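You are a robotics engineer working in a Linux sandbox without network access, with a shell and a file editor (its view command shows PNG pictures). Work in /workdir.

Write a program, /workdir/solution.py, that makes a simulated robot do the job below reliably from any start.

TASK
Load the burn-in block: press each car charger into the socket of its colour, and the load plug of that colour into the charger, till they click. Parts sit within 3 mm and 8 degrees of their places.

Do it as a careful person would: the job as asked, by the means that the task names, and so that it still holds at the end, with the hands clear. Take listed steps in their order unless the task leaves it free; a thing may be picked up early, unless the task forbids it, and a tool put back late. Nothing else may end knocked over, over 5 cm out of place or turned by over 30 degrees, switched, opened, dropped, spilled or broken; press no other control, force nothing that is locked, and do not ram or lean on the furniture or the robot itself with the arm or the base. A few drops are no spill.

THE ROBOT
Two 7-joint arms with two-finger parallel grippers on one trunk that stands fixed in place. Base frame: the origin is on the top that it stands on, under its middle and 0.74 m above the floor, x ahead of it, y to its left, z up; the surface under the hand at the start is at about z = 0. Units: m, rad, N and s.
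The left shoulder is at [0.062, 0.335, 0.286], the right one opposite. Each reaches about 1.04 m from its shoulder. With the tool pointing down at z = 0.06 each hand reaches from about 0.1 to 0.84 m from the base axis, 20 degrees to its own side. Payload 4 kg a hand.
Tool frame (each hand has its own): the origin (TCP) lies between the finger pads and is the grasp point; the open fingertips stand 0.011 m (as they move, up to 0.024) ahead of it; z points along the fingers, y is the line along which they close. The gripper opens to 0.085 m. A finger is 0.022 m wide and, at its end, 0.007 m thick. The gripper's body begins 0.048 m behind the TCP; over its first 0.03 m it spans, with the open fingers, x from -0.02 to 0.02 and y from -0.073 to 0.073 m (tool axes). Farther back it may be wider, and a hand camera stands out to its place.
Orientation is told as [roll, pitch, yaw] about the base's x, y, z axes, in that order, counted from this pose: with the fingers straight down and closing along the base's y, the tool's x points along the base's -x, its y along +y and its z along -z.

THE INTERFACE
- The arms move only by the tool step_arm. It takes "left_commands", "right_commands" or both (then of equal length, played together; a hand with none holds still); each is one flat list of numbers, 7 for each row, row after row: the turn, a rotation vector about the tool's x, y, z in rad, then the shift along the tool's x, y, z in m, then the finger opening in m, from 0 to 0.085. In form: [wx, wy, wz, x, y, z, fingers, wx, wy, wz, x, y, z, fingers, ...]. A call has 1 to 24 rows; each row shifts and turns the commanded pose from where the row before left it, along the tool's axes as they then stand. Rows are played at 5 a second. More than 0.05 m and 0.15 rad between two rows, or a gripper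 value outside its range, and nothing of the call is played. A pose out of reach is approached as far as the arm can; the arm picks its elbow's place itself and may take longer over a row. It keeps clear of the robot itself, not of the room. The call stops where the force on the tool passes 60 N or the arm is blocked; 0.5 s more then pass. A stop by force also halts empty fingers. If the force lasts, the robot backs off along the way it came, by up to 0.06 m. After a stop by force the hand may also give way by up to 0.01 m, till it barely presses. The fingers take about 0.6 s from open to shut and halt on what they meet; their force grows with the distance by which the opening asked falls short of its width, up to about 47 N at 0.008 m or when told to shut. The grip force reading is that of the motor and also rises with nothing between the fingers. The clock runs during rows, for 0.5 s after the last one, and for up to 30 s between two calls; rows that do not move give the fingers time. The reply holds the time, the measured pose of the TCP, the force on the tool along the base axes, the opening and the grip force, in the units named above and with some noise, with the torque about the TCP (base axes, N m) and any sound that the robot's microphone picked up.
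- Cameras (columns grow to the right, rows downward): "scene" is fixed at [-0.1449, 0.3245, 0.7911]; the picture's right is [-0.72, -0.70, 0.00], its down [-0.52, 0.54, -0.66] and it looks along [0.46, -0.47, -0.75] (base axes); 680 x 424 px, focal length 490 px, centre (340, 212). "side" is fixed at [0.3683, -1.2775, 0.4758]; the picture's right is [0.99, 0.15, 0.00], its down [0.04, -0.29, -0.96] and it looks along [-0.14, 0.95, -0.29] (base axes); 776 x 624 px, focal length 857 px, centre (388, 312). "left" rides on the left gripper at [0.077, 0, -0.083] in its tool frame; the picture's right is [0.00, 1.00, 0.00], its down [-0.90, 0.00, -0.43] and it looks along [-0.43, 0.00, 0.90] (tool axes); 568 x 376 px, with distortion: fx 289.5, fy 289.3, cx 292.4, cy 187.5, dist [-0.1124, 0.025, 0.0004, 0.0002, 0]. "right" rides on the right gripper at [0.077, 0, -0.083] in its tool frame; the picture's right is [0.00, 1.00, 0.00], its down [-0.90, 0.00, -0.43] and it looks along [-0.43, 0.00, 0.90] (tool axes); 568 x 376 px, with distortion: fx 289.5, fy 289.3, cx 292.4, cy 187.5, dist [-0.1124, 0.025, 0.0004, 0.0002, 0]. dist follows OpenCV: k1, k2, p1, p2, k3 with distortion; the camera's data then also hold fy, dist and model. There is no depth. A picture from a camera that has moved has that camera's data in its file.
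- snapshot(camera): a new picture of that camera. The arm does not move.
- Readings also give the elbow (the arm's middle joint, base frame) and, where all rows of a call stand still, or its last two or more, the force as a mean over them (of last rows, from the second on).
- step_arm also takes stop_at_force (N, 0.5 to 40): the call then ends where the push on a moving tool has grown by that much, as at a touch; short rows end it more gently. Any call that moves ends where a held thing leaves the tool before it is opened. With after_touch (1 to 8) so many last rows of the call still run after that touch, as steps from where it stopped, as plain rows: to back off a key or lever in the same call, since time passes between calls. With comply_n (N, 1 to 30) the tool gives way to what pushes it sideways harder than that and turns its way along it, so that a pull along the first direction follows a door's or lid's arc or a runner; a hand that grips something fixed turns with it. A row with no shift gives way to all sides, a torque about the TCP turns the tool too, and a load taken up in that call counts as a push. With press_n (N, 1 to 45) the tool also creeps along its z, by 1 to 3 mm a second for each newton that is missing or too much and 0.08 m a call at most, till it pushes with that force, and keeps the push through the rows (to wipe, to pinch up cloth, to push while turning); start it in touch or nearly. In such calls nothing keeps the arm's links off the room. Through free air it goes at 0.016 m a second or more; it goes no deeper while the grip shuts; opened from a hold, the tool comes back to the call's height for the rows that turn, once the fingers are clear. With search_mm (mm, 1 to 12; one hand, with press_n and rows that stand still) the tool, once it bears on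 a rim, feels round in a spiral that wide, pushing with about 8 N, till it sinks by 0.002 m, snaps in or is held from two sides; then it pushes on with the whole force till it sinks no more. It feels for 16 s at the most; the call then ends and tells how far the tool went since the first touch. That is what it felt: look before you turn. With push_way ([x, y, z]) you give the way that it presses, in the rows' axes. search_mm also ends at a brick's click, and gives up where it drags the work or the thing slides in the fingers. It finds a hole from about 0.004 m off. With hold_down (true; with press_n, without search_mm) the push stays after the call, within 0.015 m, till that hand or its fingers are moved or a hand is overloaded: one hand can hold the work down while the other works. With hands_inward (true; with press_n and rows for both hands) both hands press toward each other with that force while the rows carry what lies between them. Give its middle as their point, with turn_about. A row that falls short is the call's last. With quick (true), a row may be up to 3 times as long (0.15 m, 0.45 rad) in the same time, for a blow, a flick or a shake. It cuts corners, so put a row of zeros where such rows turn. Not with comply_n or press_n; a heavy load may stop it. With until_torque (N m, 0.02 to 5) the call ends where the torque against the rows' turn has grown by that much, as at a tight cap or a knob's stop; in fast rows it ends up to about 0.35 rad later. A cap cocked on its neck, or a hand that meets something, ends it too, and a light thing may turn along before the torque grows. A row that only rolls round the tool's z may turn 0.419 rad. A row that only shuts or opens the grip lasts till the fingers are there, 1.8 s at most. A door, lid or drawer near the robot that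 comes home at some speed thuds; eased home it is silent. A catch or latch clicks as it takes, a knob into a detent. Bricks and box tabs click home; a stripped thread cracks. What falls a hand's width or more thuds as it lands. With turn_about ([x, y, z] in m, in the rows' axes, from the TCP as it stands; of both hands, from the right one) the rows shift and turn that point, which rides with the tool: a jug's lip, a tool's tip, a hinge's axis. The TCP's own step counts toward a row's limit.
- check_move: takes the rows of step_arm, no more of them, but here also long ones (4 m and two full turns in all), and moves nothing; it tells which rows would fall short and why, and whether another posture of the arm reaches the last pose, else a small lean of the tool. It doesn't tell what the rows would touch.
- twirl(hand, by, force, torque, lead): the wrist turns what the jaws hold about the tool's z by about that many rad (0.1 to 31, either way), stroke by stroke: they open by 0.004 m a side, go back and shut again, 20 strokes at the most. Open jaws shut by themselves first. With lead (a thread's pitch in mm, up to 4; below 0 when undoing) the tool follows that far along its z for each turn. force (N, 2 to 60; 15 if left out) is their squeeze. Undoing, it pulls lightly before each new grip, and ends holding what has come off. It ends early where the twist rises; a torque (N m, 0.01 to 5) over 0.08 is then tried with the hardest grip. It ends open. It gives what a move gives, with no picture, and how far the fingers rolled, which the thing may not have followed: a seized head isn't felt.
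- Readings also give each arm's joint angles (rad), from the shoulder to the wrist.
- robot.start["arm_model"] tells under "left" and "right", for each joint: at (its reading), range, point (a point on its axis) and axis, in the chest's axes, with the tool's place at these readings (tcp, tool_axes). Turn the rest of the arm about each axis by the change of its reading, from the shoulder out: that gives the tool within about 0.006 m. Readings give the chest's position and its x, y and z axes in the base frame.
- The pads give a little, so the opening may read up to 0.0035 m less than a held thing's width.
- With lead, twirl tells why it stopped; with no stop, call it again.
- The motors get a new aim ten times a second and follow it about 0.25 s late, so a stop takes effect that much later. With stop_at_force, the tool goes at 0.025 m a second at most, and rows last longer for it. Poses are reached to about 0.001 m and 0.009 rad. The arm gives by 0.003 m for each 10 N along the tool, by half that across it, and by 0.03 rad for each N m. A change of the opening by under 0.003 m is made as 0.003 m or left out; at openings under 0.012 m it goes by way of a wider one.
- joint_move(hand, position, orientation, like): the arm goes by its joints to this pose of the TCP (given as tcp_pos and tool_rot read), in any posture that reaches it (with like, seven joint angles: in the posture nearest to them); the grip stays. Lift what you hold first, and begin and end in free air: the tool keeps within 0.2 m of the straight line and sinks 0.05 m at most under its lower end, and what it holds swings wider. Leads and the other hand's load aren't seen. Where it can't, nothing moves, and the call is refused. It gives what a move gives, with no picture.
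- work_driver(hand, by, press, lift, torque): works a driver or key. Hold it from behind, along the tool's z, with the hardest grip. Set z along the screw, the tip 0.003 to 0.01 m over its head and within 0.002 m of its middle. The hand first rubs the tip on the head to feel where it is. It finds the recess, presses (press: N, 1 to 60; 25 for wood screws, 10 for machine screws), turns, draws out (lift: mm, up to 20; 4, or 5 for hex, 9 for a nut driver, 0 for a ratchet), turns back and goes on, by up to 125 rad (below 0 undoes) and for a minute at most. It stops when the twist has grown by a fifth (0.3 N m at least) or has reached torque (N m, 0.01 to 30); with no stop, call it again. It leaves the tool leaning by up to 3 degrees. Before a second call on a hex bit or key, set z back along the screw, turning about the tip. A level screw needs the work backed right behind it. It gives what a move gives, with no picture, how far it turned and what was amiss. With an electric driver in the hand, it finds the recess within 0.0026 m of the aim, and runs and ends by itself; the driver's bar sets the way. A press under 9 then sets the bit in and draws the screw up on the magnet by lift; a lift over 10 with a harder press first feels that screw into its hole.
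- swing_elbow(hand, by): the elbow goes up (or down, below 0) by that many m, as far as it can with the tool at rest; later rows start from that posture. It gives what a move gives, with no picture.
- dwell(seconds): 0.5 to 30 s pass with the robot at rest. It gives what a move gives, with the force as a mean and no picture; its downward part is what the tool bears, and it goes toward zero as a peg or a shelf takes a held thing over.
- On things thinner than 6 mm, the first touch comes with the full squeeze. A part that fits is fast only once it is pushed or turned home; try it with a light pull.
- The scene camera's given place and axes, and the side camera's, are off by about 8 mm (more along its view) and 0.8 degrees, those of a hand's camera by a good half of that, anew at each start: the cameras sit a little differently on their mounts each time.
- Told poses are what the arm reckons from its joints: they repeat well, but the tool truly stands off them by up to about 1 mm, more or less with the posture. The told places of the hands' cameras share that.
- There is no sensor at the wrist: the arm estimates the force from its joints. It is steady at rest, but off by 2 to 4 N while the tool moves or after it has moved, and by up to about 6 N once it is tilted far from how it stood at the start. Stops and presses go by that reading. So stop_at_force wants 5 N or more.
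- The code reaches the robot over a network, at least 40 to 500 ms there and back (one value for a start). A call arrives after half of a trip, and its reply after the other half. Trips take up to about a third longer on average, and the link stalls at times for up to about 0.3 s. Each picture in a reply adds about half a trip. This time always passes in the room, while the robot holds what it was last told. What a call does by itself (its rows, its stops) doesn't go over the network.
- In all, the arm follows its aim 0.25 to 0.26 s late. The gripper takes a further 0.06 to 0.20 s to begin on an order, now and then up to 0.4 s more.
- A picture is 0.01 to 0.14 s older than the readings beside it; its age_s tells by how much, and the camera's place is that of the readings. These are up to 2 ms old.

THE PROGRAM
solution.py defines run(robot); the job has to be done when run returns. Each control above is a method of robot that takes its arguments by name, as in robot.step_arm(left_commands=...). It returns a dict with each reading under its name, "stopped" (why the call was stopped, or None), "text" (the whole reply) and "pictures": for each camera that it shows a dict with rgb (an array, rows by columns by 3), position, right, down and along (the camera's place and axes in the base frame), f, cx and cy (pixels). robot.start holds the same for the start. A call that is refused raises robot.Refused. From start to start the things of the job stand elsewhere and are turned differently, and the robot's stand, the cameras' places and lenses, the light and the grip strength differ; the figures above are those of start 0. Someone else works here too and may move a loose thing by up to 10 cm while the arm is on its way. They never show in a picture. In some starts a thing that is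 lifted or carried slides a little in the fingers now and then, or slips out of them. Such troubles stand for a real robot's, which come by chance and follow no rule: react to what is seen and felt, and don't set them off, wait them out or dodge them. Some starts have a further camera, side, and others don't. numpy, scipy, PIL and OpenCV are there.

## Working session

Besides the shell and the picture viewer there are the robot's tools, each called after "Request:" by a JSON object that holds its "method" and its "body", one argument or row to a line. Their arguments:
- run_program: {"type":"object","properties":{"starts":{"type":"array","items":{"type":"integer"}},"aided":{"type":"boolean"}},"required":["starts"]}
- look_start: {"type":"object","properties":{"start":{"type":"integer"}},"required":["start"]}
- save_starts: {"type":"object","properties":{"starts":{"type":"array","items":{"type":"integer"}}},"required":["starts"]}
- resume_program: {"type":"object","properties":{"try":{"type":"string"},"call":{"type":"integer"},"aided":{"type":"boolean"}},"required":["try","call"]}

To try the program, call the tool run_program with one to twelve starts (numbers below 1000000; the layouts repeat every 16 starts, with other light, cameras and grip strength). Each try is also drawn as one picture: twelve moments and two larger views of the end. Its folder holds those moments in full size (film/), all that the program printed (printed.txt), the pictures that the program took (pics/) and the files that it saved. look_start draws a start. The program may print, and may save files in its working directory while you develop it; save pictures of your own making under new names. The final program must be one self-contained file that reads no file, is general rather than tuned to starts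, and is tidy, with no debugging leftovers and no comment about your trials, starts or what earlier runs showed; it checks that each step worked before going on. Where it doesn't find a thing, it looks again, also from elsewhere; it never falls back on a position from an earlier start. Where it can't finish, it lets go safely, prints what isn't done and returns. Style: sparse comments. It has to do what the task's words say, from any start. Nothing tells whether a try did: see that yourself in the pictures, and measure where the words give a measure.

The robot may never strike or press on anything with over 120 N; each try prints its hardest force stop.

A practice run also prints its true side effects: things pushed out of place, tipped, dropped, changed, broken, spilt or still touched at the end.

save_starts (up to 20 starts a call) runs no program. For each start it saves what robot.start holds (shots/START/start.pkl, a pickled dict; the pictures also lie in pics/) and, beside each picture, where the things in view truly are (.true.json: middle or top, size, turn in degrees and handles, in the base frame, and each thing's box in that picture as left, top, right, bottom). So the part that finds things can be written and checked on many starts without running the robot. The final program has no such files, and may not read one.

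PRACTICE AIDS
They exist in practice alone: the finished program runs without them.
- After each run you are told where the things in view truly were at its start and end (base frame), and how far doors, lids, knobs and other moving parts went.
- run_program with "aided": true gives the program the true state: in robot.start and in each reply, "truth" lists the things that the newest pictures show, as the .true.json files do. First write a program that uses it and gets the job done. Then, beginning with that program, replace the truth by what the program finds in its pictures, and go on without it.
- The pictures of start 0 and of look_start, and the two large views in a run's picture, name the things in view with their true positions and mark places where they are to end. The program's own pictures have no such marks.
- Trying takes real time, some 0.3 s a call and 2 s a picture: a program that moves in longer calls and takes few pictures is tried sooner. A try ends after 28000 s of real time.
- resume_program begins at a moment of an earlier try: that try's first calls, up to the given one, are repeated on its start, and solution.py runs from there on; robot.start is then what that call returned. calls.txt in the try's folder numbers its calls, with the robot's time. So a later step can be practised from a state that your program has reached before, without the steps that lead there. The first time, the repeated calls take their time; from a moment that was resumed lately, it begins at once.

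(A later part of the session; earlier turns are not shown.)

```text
truly, at the end (base frame, m): car charger middle [0.235, -0.14, 0.055], turned 91.0 degrees; load plug middle [0.235, -0.139, 0.098], turned 90.0 degrees; car charger middle [0.235, -0.2, 0.055], turned -90.0 degrees; load plug middle [0.235, -0.2, 0.098], turned -90.0 degrees; car charger middle [0.235, -0.26, 0.055], turned 90.0 degrees; load plug middle [0.235, -0.26, 0.098], turned -90.0 degrees; car charger middle [0.235, -0.32, 0.055], turned -91.0 degrees; load plug middle [0.236, -0.319, 0.098], turned -90.0 degrees; export carton left bottom flap middle [0.2, 0.665, 0.008], turned to 0.0 degrees (shut 90.0, open 0.0); export carton left wall middle [0.31, 0.665, 0.008], turned to 2.0 degrees (shut 90.0, open 0.0); export carton back bottom flap middle [0.196, 0.485, 0.011], turned to 0.0 degrees (shut 90.0, open 0.0); red tape gun middle [0.318, 0.867, 0.029], turned 5.0 degrees; export carton back wall middle [0.31, 0.485, 0.011], turned to 178.0 degrees (shut 90.0, open 0.0); export carton left top flap middle [0.42, 0.665, 0.008], turned to 0.0 degrees (shut 90.0, open 0.0); export carton right wall middle [0.31, 0.455, 0.004], turned to 2.0 degrees (shut 90.0, open 0.0)
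truly, parts that move: export carton right top flap turns from 90 (shut) to 0 (open) degrees: -0 at the start, -0 to -0 on the way, -0 at the end; export carton right wall turns from 90 (shut) to 0 (open) degrees: 2 at the start, 2 to 2 on the way, 2 at the end; export carton back top flap turns from 90 (shut) to 0 (open) degrees: 0 at the start, 0 to 0 on the way, 0 at the end; export carton left bottom flap turns from 90 (shut) to 0 (open) degrees: 0 at the start, 0 to 0 on the way, 0 at the end; export carton left wall turns from 90 (shut) to 0 (open) degrees: 2 at the start, 2 to 2 on the way, 2 at the end; export carton back bottom flap turns from 90 (shut) to 0 (open) degrees: 0 at the start, 0 to 0 on the way, 0 at the end; export carton back wall turns from 90 (shut) to 0 (open) degrees: 178 at the start, 178 to 178 on the way, 178 at the end; export carton left top flap turns from 90 (shut) to 0 (open) degrees: 0 at the start, 0 to 0 on the way, 0 at the end
Retrying the red plug: it slipped in the fingers
Retrying the red plug: stopped (right hand): the held thing left the tool; the commanded pose is now the measured one

start 116: the program ran to its end; ended at 765 s after 408 calls; force stops 0; side effects: none; picture: runs/031_start116/film.png
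truly, at the start (base frame, m): car charger middle [0.398, -0.088, 0.024], turned -38.0 degrees; load plug middle [0.251, -0.377, 0.018], turned -13.0 degrees; car charger middle [0.163, -0.091, 0.024], turned 152.0 degrees; load plug middle [0.384, -0.218, 0.018], turned 63.0 degrees; car charger middle [0.104, 0.083, 0.012], turned 139.0 degrees; load plug middle [0.37, -0.423, 0.018], turned -11.0 degrees; car charger middle [0.359, 0.081, 0.024], turned 111.0 degrees; load plug middle [0.123, -0.113, 0.006], turned -10.0 degrees; burn-in leaflet middle [0.588, -0.153, 0.133], turned -89.0 degrees; orange-sealed box middle [0.372, 0.283, 0.067], turned -90.0 degrees; blue-sealed box middle [0.314, 0.285, 0.067], turned -90.0 degrees; burn-in pallet middle [0.31, -0.18, 0.019], turned -90.0 degrees; burn-in block middle [0.235, -0.18, 0.038], turned -90.0 degrees; red-sealed box middle [0.256, 0.283, 0.067], turned -90.0 degrees; green-sealed box middle [0.198, 0.285, 0.067], turned -90.0 degrees; ribbed foam stand middle [0.285, 0.285, 0.017], turned -90.0 degrees
truly, at the end (base frame, m): car charger middle [0.236, -0.089, 0.055], turned -91.0 degrees; load plug middle [0.235, -0.089, 0.098], turned -90.0 degrees; car charger middle [0.235, -0.149, 0.055], turned 90.0 degrees; load plug middle [0.235, -0.149, 0.098], turned -90.0 degrees; car charger middle [0.235, -0.21, 0.055], turned -90.0 degrees; load plug middle [0.235, -0.21, 0.099], turned -90.0 degrees; car charger middle [0.235, -0.269, 0.055], turned 91.0 degrees; load plug middle [0.235, -0.269, 0.098], turned -90.0 degrees; export carton left bottom flap middle [0.2, 0.715, 0.008], turned to 0.0 degrees (shut 90.0, open 0.0); export carton left wall middle [0.31, 0.715, 0.008], turned to 2.0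 degrees (shut 90.0, open 0.0); export carton back bottom flap middle [0.196, 0.535, 0.011], turned to 0.0 degrees (shut 90.0, open 0.0); export carton right bottom flap middle [0.2, 0.505, 0.004], turned to -0.0 degrees (shut 90.0, open 0.0); export carton back wall middle [0.31, 0.535, 0.011], turned to 178.0 degrees (shut 90.0, open 0.0); red tape gun middle [0.318, 0.917, 0.029], turned 5.0 degrees; export carton right wall middle [0.31, 0.505, 0.004], turned to 2.0 degrees (shut 90.0, open 0.0); export carton left top flap middle [0.42, 0.715, 0.008], turned to 0.0 degrees (shut 90.0, open 0.0)
truly, parts that move: export carton back top flap turns from 90 (shut) to 0 (open) degrees: 0 at the start, 0 to 0 on the way, 0 at the end; export carton right top flap turns from 90 (shut) to 0 (open) degrees: -0 at the start, -0 to -0 on the way, -0 at the end; export carton back wall turns from 90 (shut) to 0 (open) degrees: 178 at the start, 178 to 178 on the way, 178 at the end; export carton right wall turns from 90 (shut) to 0 (open) degrees: 2 at the start, 2 to 2 on the way, 2 at the end; export carton left bottom flap turns from 90 (shut) to 0 (open) degrees: 0 at the start, 0 to 0 on the way, 0 at the end; export carton left wall turns from 90 (shut) to 0 (open) degrees: 2 at the start, 2 to 2 on the way, 2 at the end; export carton back bottom flap turns from 90 (shut) to 0 (open) degrees: 0 at the start, 0 to 0 on the way, 0 at the end; export carton right bottom flap turns from 90 (shut) to 0 (open) degrees: -0 at the start, -0 to -0 on the way, -0 at the end

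start 117: the program ran to its end; ended at 916 s after 444 calls; force stops 0; side effects: none; picture: runs/031_start117/film.png
truly, at the start (base frame, m): car charger middle [0.391, -0.176, 0.024], turned 165.0 degrees; load plug middle [0.18, -0.362, 0.011], turned 65.0 degrees; car charger middle [0.159, -0.135, 0.012], turned 153.0 degrees; load plug middle [0.392, -0.273, 0.018], turned 42.0 degrees; car charger middle [0.27, -0.108, 0.024], turned -4.0 degrees; load plug middle [0.323, -0.598, 0.018], turned -22.0 degrees; car charger middle [0.31, -0.062, 0.024], turned 167.0 degrees; load plug middle [0.197, -0.434, 0.017], turned -90.0 degrees; orange-sealed box middle [0.422, 0.133, 0.067], turned -90.0 degrees; blue-sealed box middle [0.364, 0.135, 0.067], turned -90.0 degrees; burn-in block middle [0.285, -0.33, 0.038], turned -90.0 degrees; burn-in pallet middle [0.36, -0.33, 0.019], turned -90.0 degrees; red-sealed box middle [0.306, 0.133, 0.067], turned -90.0 degrees; burn-in leaflet middle [0.641, -0.339, 0.133], turned -88.0 degrees; green-sealed box middle [0.248, 0.135, 0.067], turned -90.0 degrees; ribbed foam stand middle [0.335, 0.135, 0.017], turned -90.0 degrees
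truly, at the end (base frame, m): car charger middle [0.286, -0.24, 0.055], turned 91.0 degrees; load plug middle [0.286, -0.24, 0.098], turned -89.0 degrees; car charger middle [0.286, -0.3, 0.055], turned -90.0 degrees; load plug middle [0.286, -0.3, 0.098], turned -89.0 degrees; car charger middle [0.286, -0.36, 0.055], turned -90.0 degrees; load plug middle [0.286, -0.36, 0.098], turned -90.0 degrees; car charger middle [0.286, -0.42, 0.055], turned -90.0 degrees; load plug middle [0.287, -0.419, 0.098], turned -90.0 degrees; export carton left bottom flap middle [0.25, 0.565, 0.008], turned to 0.0 degrees (shut 90.0, open 0.0); export carton front bottom flap middle [0.246, 0.535, 0.002], turned to 0.0 degrees (shut 90.0, open 0.0); red tape gun middle [0.369, 0.767, 0.029], turned 5.0 degrees; export carton left wall middle [0.36, 0.565, 0.008], turned to 2.0 degrees (shut 90.0, open 0.0); export carton back bottom flap middle [0.246, 0.385, 0.011], turned to 0.0 degrees (shut 90.0, open 0.0)
truly, parts that move: export carton back wall turns from 90 (shut) to 0 (open) degrees: 178 at the start, 178 to 178 on the way, 178 at the end; export carton right wall turns from 90 (shut) to 0 (open) degrees: 2 at the start, 2 to 2 on the way, 2 at the end; export carton back top flap turns from 90 (shut) to 0 (open) degrees: 0 at the start, 0 to 0 on the way, 0 at the end; export carton back bottom flap turns from 90 (shut) to 0 (open) degrees: 0 at the start, 0 to 0 on the way, 0 at the end; export carton left wall turns from 90 (shut) to 0 (open) degrees: 2 at the start, 2 to 2 on the way, 2 at the end; export carton right top flap turns from 90 (shut) to 0 (open) degrees: -0 at the start, -0 to -0 on the way, -0 at the end; export carton front top flap turns from 90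 (shut) to 0 (open) degrees: 0 at the start, 0 to 0 on the way, 0 at the end; export carton front bottom flap turns from 90 (shut) to 0 (open) degrees: 0 at the start, 0 to 0 on the way, 0 at the end

start 120: the program ran to its end; ended at 673 s after 382 calls; force stops 0; side effects: none; picture: runs/031_start120/film.png
truly, at the start (base frame, m): car charger middle [0.423, 0.03, 0.024], turned -47.0 degrees; load plug middle [0.243, -0.319, 0.018], turned -4.0 degrees; car charger middle [0.292, 0.172, 0.024], turned -180.0 degrees; load plug middle [0.382, -0.154, 0.018], turned 10.0 degrees; car charger middle [0.208, 0.014, 0.024], turned 58.0 degrees; load plug middle [0.311, -0.279, 0.018], turned -87.0 degrees; car charger middle [0.414, 0.123, 0.024], turned 77.0 degrees; load plug middle [0.206, -0.229, 0.018], turned 66.0 degrees; burn-in leaflet middle [0.641, -0.121, 0.133], turned -91.0 degrees; burn-in block middle [0.285, -0.13, 0.038], turned -90.0 degrees; burn-in pallet middle [0.36, -0.13, 0.019], turned -90.0 degrees; red-sealed box middle [0.306, 0.333, 0.067], turned -90.0 degrees; blue-sealed box middle [0.364, 0.335, 0.067], turned -90.0 degrees; orange-sealed box middle [0.422, 0.333, 0.067], turned -90.0 degrees; green-sealed box middle [0.248, 0.335, 0.067], turned -90.0 degrees; ribbed foam stand middle [0.335, 0.335, 0.017], turned -90.0 degrees
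truly, at the end (base frame, m): car charger middle [0.285, -0.04, 0.055], turned -90.0 degrees; load plug middle [0.285, -0.039, 0.098], turned -90.0 degrees; car charger middle [0.285, -0.1, 0.055], turned -90.0 degrees; load plug middle [0.285, -0.099, 0.098], turned -90.0 degrees; car charger middle [0.285, -0.16, 0.055], turned -90.0 degrees; load plug middle [0.285, -0.16, 0.098], turned -90.0 degrees; car charger middle [0.285, -0.22, 0.055], turned 89.0 degrees; load plug middle [0.285, -0.219, 0.098], turned -91.0 degrees; export carton left bottom flap middle [0.25, 0.765, 0.008], turned to 0.0 degrees (shut 90.0, open 0.0); export carton front bottom flap middle [0.246, 0.735, 0.002], turned to 0.0 degrees (shut 90.0, open 0.0); export carton back bottom flap middle [0.246, 0.585, 0.011], turned to 0.0 degrees (shut 90.0, open 0.0); export carton right bottom flap middle [0.25, 0.555, 0.004], turned to -0.0 degrees (shut 90.0, open 0.0); export carton left wall middle [0.36, 0.765, 0.008], turned to 2.0 degrees (shut 90.0, open 0.0); export carton back wall middle [0.36, 0.585, 0.011], turned to 178.0 degrees (shut 90.0, open 0.0); export carton right wall middle [0.36, 0.555, 0.004], turned to 2.0 degrees (shut 90.0, open 0.0); export carton left top flap middle [0.47, 0.765, 0.008], turned to 0.0 degrees (shut 90.0, open 0.0)
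truly, parts that move: export carton right wall turns from 90 (shut) to 0 (open) degrees: 2 at the start, 2 to 2 on the way, 2 at the end; export carton back wall turns from 90 (shut) to 0 (open) degrees: 178 at the start, 178 to 178 on the way, 178 at the end; export carton left bottom flap turns from 90 (shut) to 0 (open) degrees: 0 at the start, 0 to 0 on the way, 0 at the end; export carton front bottom flap turns from 90 (shut) to 0 (open) degrees: 0 at the start, 0 to 0 on the way, 0 at the end; export carton back bottom flap turns from 90 (shut) to 0 (open) degrees: 0 at the start, 0 to 0 on the way, 0 at the end; export carton right bottom flap turns from 90 (shut) to 0 (open) degrees: -0 at the start, -0 to -0 on the way, -0 at the end; export carton left wall turns from 90 (shut) to 0 (open) degrees: 2 at the start, 2 to 2 on the way, 2 at the end; export carton left top flap turns from 90 (shut) to 0 (open) degrees: 0 at the start, 0 to 0 on the way, 0 at the end

start 121: the program ran to its end; ended at 811 s after 379 calls; force stops 0; side effects: none; picture: runs/031_start121/film.png
truly, at the start (base frame, m): car charger middle [0.399, -0.354, 0.024], turned -109.0 degrees; load plug middle [0.229, -0.468, 0.018], turned -117.0 degrees; car charger middle [0.062, -0.139, 0.012], turned -32.0 degrees; load plug middle [0.353, -0.281, 0.018], turned 141.0 degrees; car charger middle [0.135, -0.399, 0.012], turned 74.0 degrees; load plug middle [0.374, -0.507, 0.018], turned 51.0 degrees; car charger middle [0.439, -0.002, 0.024], turned 164.0 degrees; load plug middle [0.176, -0.542, 0.006], turned 80.0 degrees; orange-sealed box middle [0.422, 0.183, 0.067], turned -90.0 degrees; blue-sealed box middle [0.364, 0.185, 0.067], turned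 -90.0 degrees; red-sealed box middle [0.306, 0.183, 0.067], turned -90.0 degrees; burn-in leaflet middle [0.646, -0.295, 0.133], turned -90.0 degrees; green-sealed box middle [0.248, 0.185, 0.067], turned -90.0 degrees; ribbed foam stand middle [0.335, 0.185, 0.017], turned -90.0 degrees; burn-in block middle [0.285, -0.28, 0.038], turned -90.0 degrees; burn-in pallet middle [0.36, -0.28, 0.019], turned -90.0 degrees
truly, at the end (base frame, m): car charger middle [0.285, -0.19, 0.055], turned 88.0 degrees; load plug middle [0.285, -0.19, 0.098], turned -91.0 degrees; car charger middle [0.285, -0.25, 0.055], turned -90.0 degrees; load plug middle [0.285, -0.25, 0.098], turned -91.0 degrees; car charger middle [0.284, -0.31, 0.055], turned -90.0 degrees; load plug middle [0.285, -0.31, 0.098], turned -89.0 degrees; car charger middle [0.284, -0.37, 0.055], turned -90.0 degrees; load plug middle [0.284, -0.369, 0.099], turned -90.0 degrees; export carton left bottom flap middle [0.25, 0.615, 0.008], turned to 0.0 degrees (shut 90.0, open 0.0); export carton front bottom flap middle [0.246, 0.585, 0.002], turned to 0.0 degrees (shut 90.0, open 0.0); export carton left wall middle [0.36, 0.615, 0.008], turned to 2.0 degrees (shut 90.0, open 0.0); red tape gun middle [0.369, 0.817, 0.029], turned 5.0 degrees; export carton back bottom flap middle [0.246, 0.435, 0.011], turned to 0.0 degrees (shut 90.0, open 0.0); export carton left top flap middle [0.47, 0.615, 0.008], turned to 0.0 degrees (shut 90.0, open 0.0)
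truly, parts that move: export carton right top flap turns from 90 (shut) to 0 (open) degrees: -0 at the start, -0 to -0 on the way, -0 at the end; export carton back top flap turns from 90 (shut) to 0 (open) degrees: 0 at the start, 0 to 0 on the way, 0 at the end; export carton right wall turns from 90 (shut) to 0 (open) degrees: 2 at the start, 2 to 2 on the way, 2 at the end; export carton left bottom flap turns from 90 (shut) to 0 (open) degrees: 0 at the start, 0 to 0 on the way, 0 at the end; export carton front bottom flap turns from 90 (shut) to 0 (open) degrees: 0 at the start, 0 to 0 on the way, 0 at the end; export carton left wall turns from 90 (shut) to 0 (open) degrees: 2 at the start, 2 to 2 on the way, 2 at the end; export carton back bottom flap turns from 90 (shut) to 0 (open) degrees: 0 at the start, 0 to 0 on the way, 0 at the end; export carton back wall turns from 90 (shut) to 0 (open) degrees: 178 at the start, 178 to 178 on the way, 178 at the end

start 125: the program ran to its end; ended at 776 s after 402 calls; force stops 0; side effects: none; picture: runs/031_start125/film.png
truly, at the start (base frame, m): car charger middle [0.399, 0.054, 0.024], turned 93.0 degrees; load plug middle [0.218, -0.335, 0.018], turned -107.0 degrees; car charger middle [0.126, -0.19, 0.012], turned 18.0 degrees; load plug middle [0.424, -0.208, 0.018], turned 87.0 degrees; car charger middle [0.306, 0.027, 0.024], turned 6.0 degrees; load plug middle [0.403, -0.404, 0.018], turned -115.0 degrees; car charger middle [0.413, 0.12, 0.024], turned -84.0 degrees; load plug middle [0.26, -0.359, 0.018], turned 80.0 degrees; orange-sealed box middle [0.422, 0.333, 0.067], turned -90.0 degrees; blue-sealed box middle [0.364, 0.335, 0.067], turned -90.0 degrees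; burn-in leaflet middle [0.634, -0.103, 0.133], turned -90.0 degrees; red-sealed box middle [0.306, 0.333, 0.067], turned -90.0 degrees; burn-in pallet middle [0.36, -0.13, 0.019], turned -90.0 degrees; ribbed foam stand middle [0.335, 0.335, 0.017], turned -90.0 degrees; burn-in block middle [0.285, -0.13, 0.038], turned -90.0 degrees; green-sealed box middle [0.248, 0.335, 0.067], turned -90.0 degrees
truly, at the end (base frame, m): car charger middle [0.285, -0.04, 0.055], turned 90.0 degrees; load plug middle [0.285, -0.04, 0.098], turned -90.0 degrees; car charger middle [0.285, -0.1, 0.055], turned 89.0 degrees; load plug middle [0.285, -0.1, 0.098], turned -90.0 degrees; car charger middle [0.285, -0.16, 0.055], turned -88.0 degrees; load plug middle [0.286, -0.16, 0.098], turned -89.0 degrees; car charger middle [0.285, -0.22, 0.055], turned -90.0 degrees; load plug middle [0.285, -0.22, 0.099], turned -90.0 degrees; export carton left bottom flap middle [0.25, 0.765, 0.008], turned to 0.0 degrees (shut 90.0, open 0.0); export carton front bottom flap middle [0.246, 0.735, 0.002], turned to 0.0 degrees (shut 90.0, open 0.0); export carton back bottom flap middle [0.246, 0.585, 0.011], turned to 0.0 degrees (shut 90.0, open 0.0); export carton left wall middle [0.36, 0.765, 0.008], turned to 2.0 degrees (shut 90.0, open 0.0); export carton back wall middle [0.36, 0.585, 0.011], turned to 178.0 degrees (shut 90.0, open 0.0); export carton right wall middle [0.36, 0.555, 0.004], turned to 2.0 degrees (shut 90.0, open 0.0); export carton left top flap middle [0.47, 0.765, 0.008], turned to 0.0 degrees (shut 90.0, open 0.0); red tape gun middle [0.368, 0.967, 0.029], turned 5.0 degrees
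truly, parts that move: export carton back wall turns from 90 (shut) to 0 (open) degrees: 178 at the start, 178 to 178 on the way, 178 at the end; export carton right wall turns from 90 (shut) to 0 (open) degrees: 2 at the start, 2 to 2 on the way, 2 at the end; export carton right top flap turns from 90 (shut) to 0 (open) degrees: -0 at the start, -0 to -0 on the way, -0 at the end; export carton back top flap turns from 90 (shut) to 0 (open) degrees: 0 at the start, 0 to 0 on the way, 0 at the end; export carton back bottom flap turns from 90 (shut) to 0 (open) degrees: 0 at the start, 0 to 0 on the way, 0 at the end; export carton left bottom flap turns from 90 (shut) to 0 (open) degrees: 0 at the start, 0 to 0 on the way, 0 at the end; export carton front bottom flap turns from 90 (shut) to 0 (open) degrees: 0 at the start, 0 to 0 on the way, 0 at the end; export carton left wall turns from 90 (shut) to 0 (open) degrees: 2 at the start, 2 to 2 on the way, 2 at the end

start 131: the program ran to its end; ended at 870 s after 425 calls; force stops 0; side effects: none; picture: runs/031_start131/film.png
truly, at the start (base frame, m): car charger middle [0.331, -0.183, 0.024], turned -120.0 degrees; load plug middle [0.144, -0.464, 0.015], turned -32.0 degrees; car charger middle [0.167, -0.025, 0.024], turned -105.0 degrees; load plug middle [0.303, -0.351, 0.018], turned -21.0 degrees; car charger middle [0.048, -0.128, 0.012], turned 157.0 degrees; load plug middle [0.261, -0.507, 0.018], turned -43.0 degrees; car charger middle [0.354, 0.003, 0.024], turned -66.0 degrees; load plug middle [0.12, -0.226, 0.006], turned 144.0 degrees; burn-in leaflet middle [0.596, -0.21, 0.133], turned -89.0 degrees; burn-in pallet middle [0.31, -0.23, 0.019], turned -90.0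 degrees; burn-in block middle [0.235, -0.23, 0.038], turned -90.0 degrees; orange-sealed box middle [0.372, 0.233, 0.067], turned -90.0 degrees; blue-sealed box middle [0.314, 0.235, 0.067], turned -90.0 degrees
truly, at the end (base frame, m): car charger middle [0.235, -0.14, 0.055], turned 91.0 degrees; load plug middle [0.235, -0.14, 0.098], turned -89.0 degrees; car charger middle [0.235, -0.2, 0.055], turned -89.0 degrees; load plug middle [0.235, -0.199, 0.098], turned -90.0 degrees; car charger middle [0.235, -0.26, 0.055], turned 90.0 degrees; load plug middle [0.235, -0.26, 0.098], turned -90.0 degrees; car charger middle [0.235, -0.32, 0.055], turned -89.0 degrees; load plug middle [0.235, -0.319, 0.098], turned -89.0 degrees; export carton back wall middle [0.31, 0.485, 0.011], turned to 178.0 degrees (shut 90.0, open 0.0); export carton right wall middle [0.31, 0.455, 0.004], turned to 2.0 degrees (shut 90.0, open 0.0)
truly, parts that move: export carton right top flap turns from 90 (shut) to 0 (open) degrees: -0 at the start, -0 to -0 on the way, -0 at the end; export carton right wall turns from 90 (shut) to 0 (open) degrees: 2 at the start, 2 to 2 on the way, 2 at the end; export carton back top flap turns from 90 (shut) to 0 (open) degrees: 0 at the start, 0 to 0 on the way, 0 at the end; export carton back wall turns from 90 (shut) to 0 (open) degrees: 178 at the start, 178 to 178 on the way, 178 at the end; export carton left wall turns from 90 (shut) to 0 (open) degrees: 2 at the start, 2 to 2 on the way, 2 at the end; export carton back bottom flap turns from 90 (shut) to 0 (open) degrees: 0 at the start, 0 to 0 on the way, 0 at the end; export carton left bottom flap turns from 90 (shut) to 0 (open) degrees: 0 at the start, 0 to 0 on the way, 0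 at the end
Retrying the white plug: the grip missed

start 132: the program ran to its end; ended at 766 s after 398 calls; force stops 0; side effects: none; picture: runs/031_start132/film.png
truly, at the start (base frame, m): car charger middle [0.398, -0.088, 0.024], turned -38.0 degrees; load plug middle [0.251, -0.377, 0.018], turned -13.0 degrees; car charger middle [0.163, -0.091, 0.024], turned 152.0 degrees; load plug middle [0.384, -0.218, 0.018], turned 63.0 degrees; car charger middle [0.104, 0.083, 0.012], turned 139.0 degrees; load plug middle [0.37, -0.423, 0.018], turned -11.0 degrees; car charger middle [0.359, 0.081, 0.024], turned 111.0 degrees; load plug middle [0.123, -0.113, 0.006], turned -10.0 degrees; orange-sealed box middle [0.372, 0.283, 0.067], turned -90.0 degrees; burn-in leaflet middle [0.588, -0.153, 0.133], turned -89.0 degrees; blue-sealed box middle [0.314, 0.285, 0.067], turned -90.0 degrees; red-sealed box middle [0.256, 0.283, 0.067], turned -90.0 degrees; green-sealed box middle [0.198, 0.285, 0.067], turned -90.0 degrees; ribbed foam stand middle [0.285, 0.285, 0.017], turned -90.0 degrees; burn-in pallet middle [0.31, -0.18, 0.019], turned -90.0 degrees; burn-in block middle [0.235, -0.18, 0.038], turned -90.0 degrees
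truly, at the end (base frame, m): car charger middle [0.235, -0.09, 0.055], turned -90.0 degrees; load plug middle [0.235, -0.09, 0.098], turned -90.0 degrees; car charger middle [0.235, -0.15, 0.055], turned 89.0 degrees; load plug middle [0.235, -0.15, 0.098], turned -91.0 degrees; car charger middle [0.235, -0.21, 0.055], turned -89.0 degrees; load plug middle [0.235, -0.21, 0.098], turned -89.0 degrees; car charger middle [0.235, -0.27, 0.055], turned 86.0 degrees; load plug middle [0.235, -0.27, 0.098], turned -92.0 degrees; export carton left bottom flap middle [0.2, 0.715, 0.008], turned to 0.0 degrees (shut 90.0, open 0.0); export carton left wall middle [0.31, 0.715, 0.008], turned to 2.0 degrees (shut 90.0, open 0.0); export carton back bottom flap middle [0.196, 0.535, 0.011], turned to 0.0 degrees (shut 90.0, open 0.0); export carton right bottom flap middle [0.2, 0.505, 0.004], turned to -0.0 degrees (shut 90.0, open 0.0); export carton back wall middle [0.31, 0.535, 0.011], turned to 178.0 degrees (shut 90.0, open 0.0); red tape gun middle [0.318, 0.917, 0.029], turned 5.0 degrees; export carton right wall middle [0.31, 0.505, 0.004], turned to 2.0 degrees (shut 90.0, open 0.0); export carton left top flap middle [0.42, 0.715, 0.008], turned to 0.0 degrees (shut 90.0, open 0.0)
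truly, parts that move: export carton back top flap turns from 90 (shut) to 0 (open) degrees: 0 at the start, 0 to 0 on the way, 0 at the end; export carton right top flap turns from 90 (shut) to 0 (open) degrees: -0 at the start, -0 to -0 on the way, -0 at the end; export carton back wall turns from 90 (shut) to 0 (open) degrees: 178 at the start, 178 to 178 on the way, 178 at the end; export carton right wall turns from 90 (shut) to 0 (open) degrees: 2 at the start, 2 to 2 on the way, 2 at the end; export carton left bottom flap turns from 90 (shut) to 0 (open) degrees: 0 at the start, 0 to 0 on the way, 0 at the end; export carton left wall turns from 90 (shut) to 0 (open) degrees: 2 at the start, 2 to 2 on the way, 2 at the end; export carton back bottom flap turns from 90 (shut) to 0 (open) degrees: 0 at the start, 0 to 0 on the way, 0 at the end; export carton right bottom flap turns from 90 (shut) to 0 (open) degrees: -0 at the start, -0 to -0 on the way, -0 at the end

start 136: the program ran to its end; ended at 679 s after 375 calls; force stops 0; side effects: none; picture: runs/031_start136/film.png
truly, at the start (base frame, m): car charger middle [0.423, 0.03, 0.024], turned -47.0 degrees; load plug middle [0.243, -0.319, 0.018], turned -4.0 degrees; car charger middle [0.292, 0.172, 0.024], turned -180.0 degrees; load plug middle [0.382, -0.155, 0.018], turned 10.0 degrees; car charger middle [0.208, 0.014, 0.024], turned 58.0 degrees; load plug middle [0.311, -0.279, 0.018], turned -87.0 degrees; car charger middle [0.414, 0.122, 0.024], turned 77.0 degrees; load plug middle [0.206, -0.229, 0.018], turned 66.0 degrees; orange-sealed box middle [0.422, 0.333, 0.067], turned -90.0 degrees; blue-sealed box middle [0.364, 0.335, 0.067], turned -90.0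 degrees; red-sealed box middle [0.306, 0.333, 0.067], turned -90.0 degrees; ribbed foam stand middle [0.335, 0.335, 0.017], turned -90.0 degrees; burn-in block middle [0.285, -0.13, 0.038], turned -90.0 degrees; burn-in pallet middle [0.36, -0.13, 0.019], turned -90.0 degrees; green-sealed box middle [0.248, 0.335, 0.067], turned -90.0 degrees; export carton right top flap middle [0.47, 0.555, 0.004], turned to -0.0 degrees (shut 90.0, open 0.0)
truly, at the end (base frame, m): car charger middle [0.285, -0.04, 0.055], turned -90.0 degrees; load plug middle [0.284, -0.04, 0.098], turned -90.0 degrees; car charger middle [0.285, -0.1, 0.055], turned 90.0 degrees; load plug middle [0.285, -0.1, 0.098], turned -90.0 degrees; car charger middle [0.285, -0.16, 0.055], turned -90.0 degrees; load plug middle [0.285, -0.16, 0.098], turned -90.0 degrees; car charger middle [0.285, -0.22, 0.055], turned 90.0 degrees; load plug middle [0.285, -0.22, 0.098], turned -90.0 degrees; export carton left bottom flap middle [0.25, 0.765, 0.008], turned to 0.0 degrees (shut 90.0, open 0.0); export carton back bottom flap middle [0.246, 0.585, 0.011], turned to 0.0 degrees (shut 90.0, open 0.0); export carton left wall middle [0.36, 0.765, 0.008], turned to 2.0 degrees (shut 90.0, open 0.0); export carton back wall middle [0.36, 0.585, 0.011], turned to 178.0 degrees (shut 90.0, open 0.0); export carton right wall middle [0.36, 0.555, 0.004], turned to 2.0 degrees (shut 90.0, open 0.0); export carton left top flap middle [0.47, 0.765, 0.008], turned to 0.0 degrees (shut 90.0, open 0.0); red tape gun middle [0.369, 0.967, 0.029], turned 5.0 degrees; export carton front top flap middle [0.474, 0.735, 0.002], turned to 0.0 degrees (shut 90.0, open 0.0)
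truly, parts that move: export carton right top flap turns from 90 (shut) to 0 (open) degrees: -0 at the start, -0 to -0 on the way, -0 at the end; export carton back wall turns from 90 (shut) to 0 (open) degrees: 178 at the start, 178 to 178 on the way, 178 at the end; export carton right wall turns from 90 (shut) to 0 (open) degrees: 2 at the start, 2 to 2 on the way, 2 at the end; export carton back bottom flap turns from 90 (shut) to 0 (open) degrees: 0 at the start, 0 to 0 on the way, 0 at the end; export carton back top flap turns from 90 (shut) to 0 (open) degrees: 0 at the start, 0 to 0 on the way, 0 at the end; export carton left bottom flap turns from 90 (shut) to 0 (open) degrees: 0 at the start, 0 to 0 on the way, 0 at the end; export carton front bottom flap turns from 90 (shut) to 0 (open) degrees: 0 at the start, 0 to 0 on the way, 0 at the end; export carton left wall turns from 90 (shut) to 0 (open) degrees: 2 at the start, 2 to 2 on the way, 2 at the end
```

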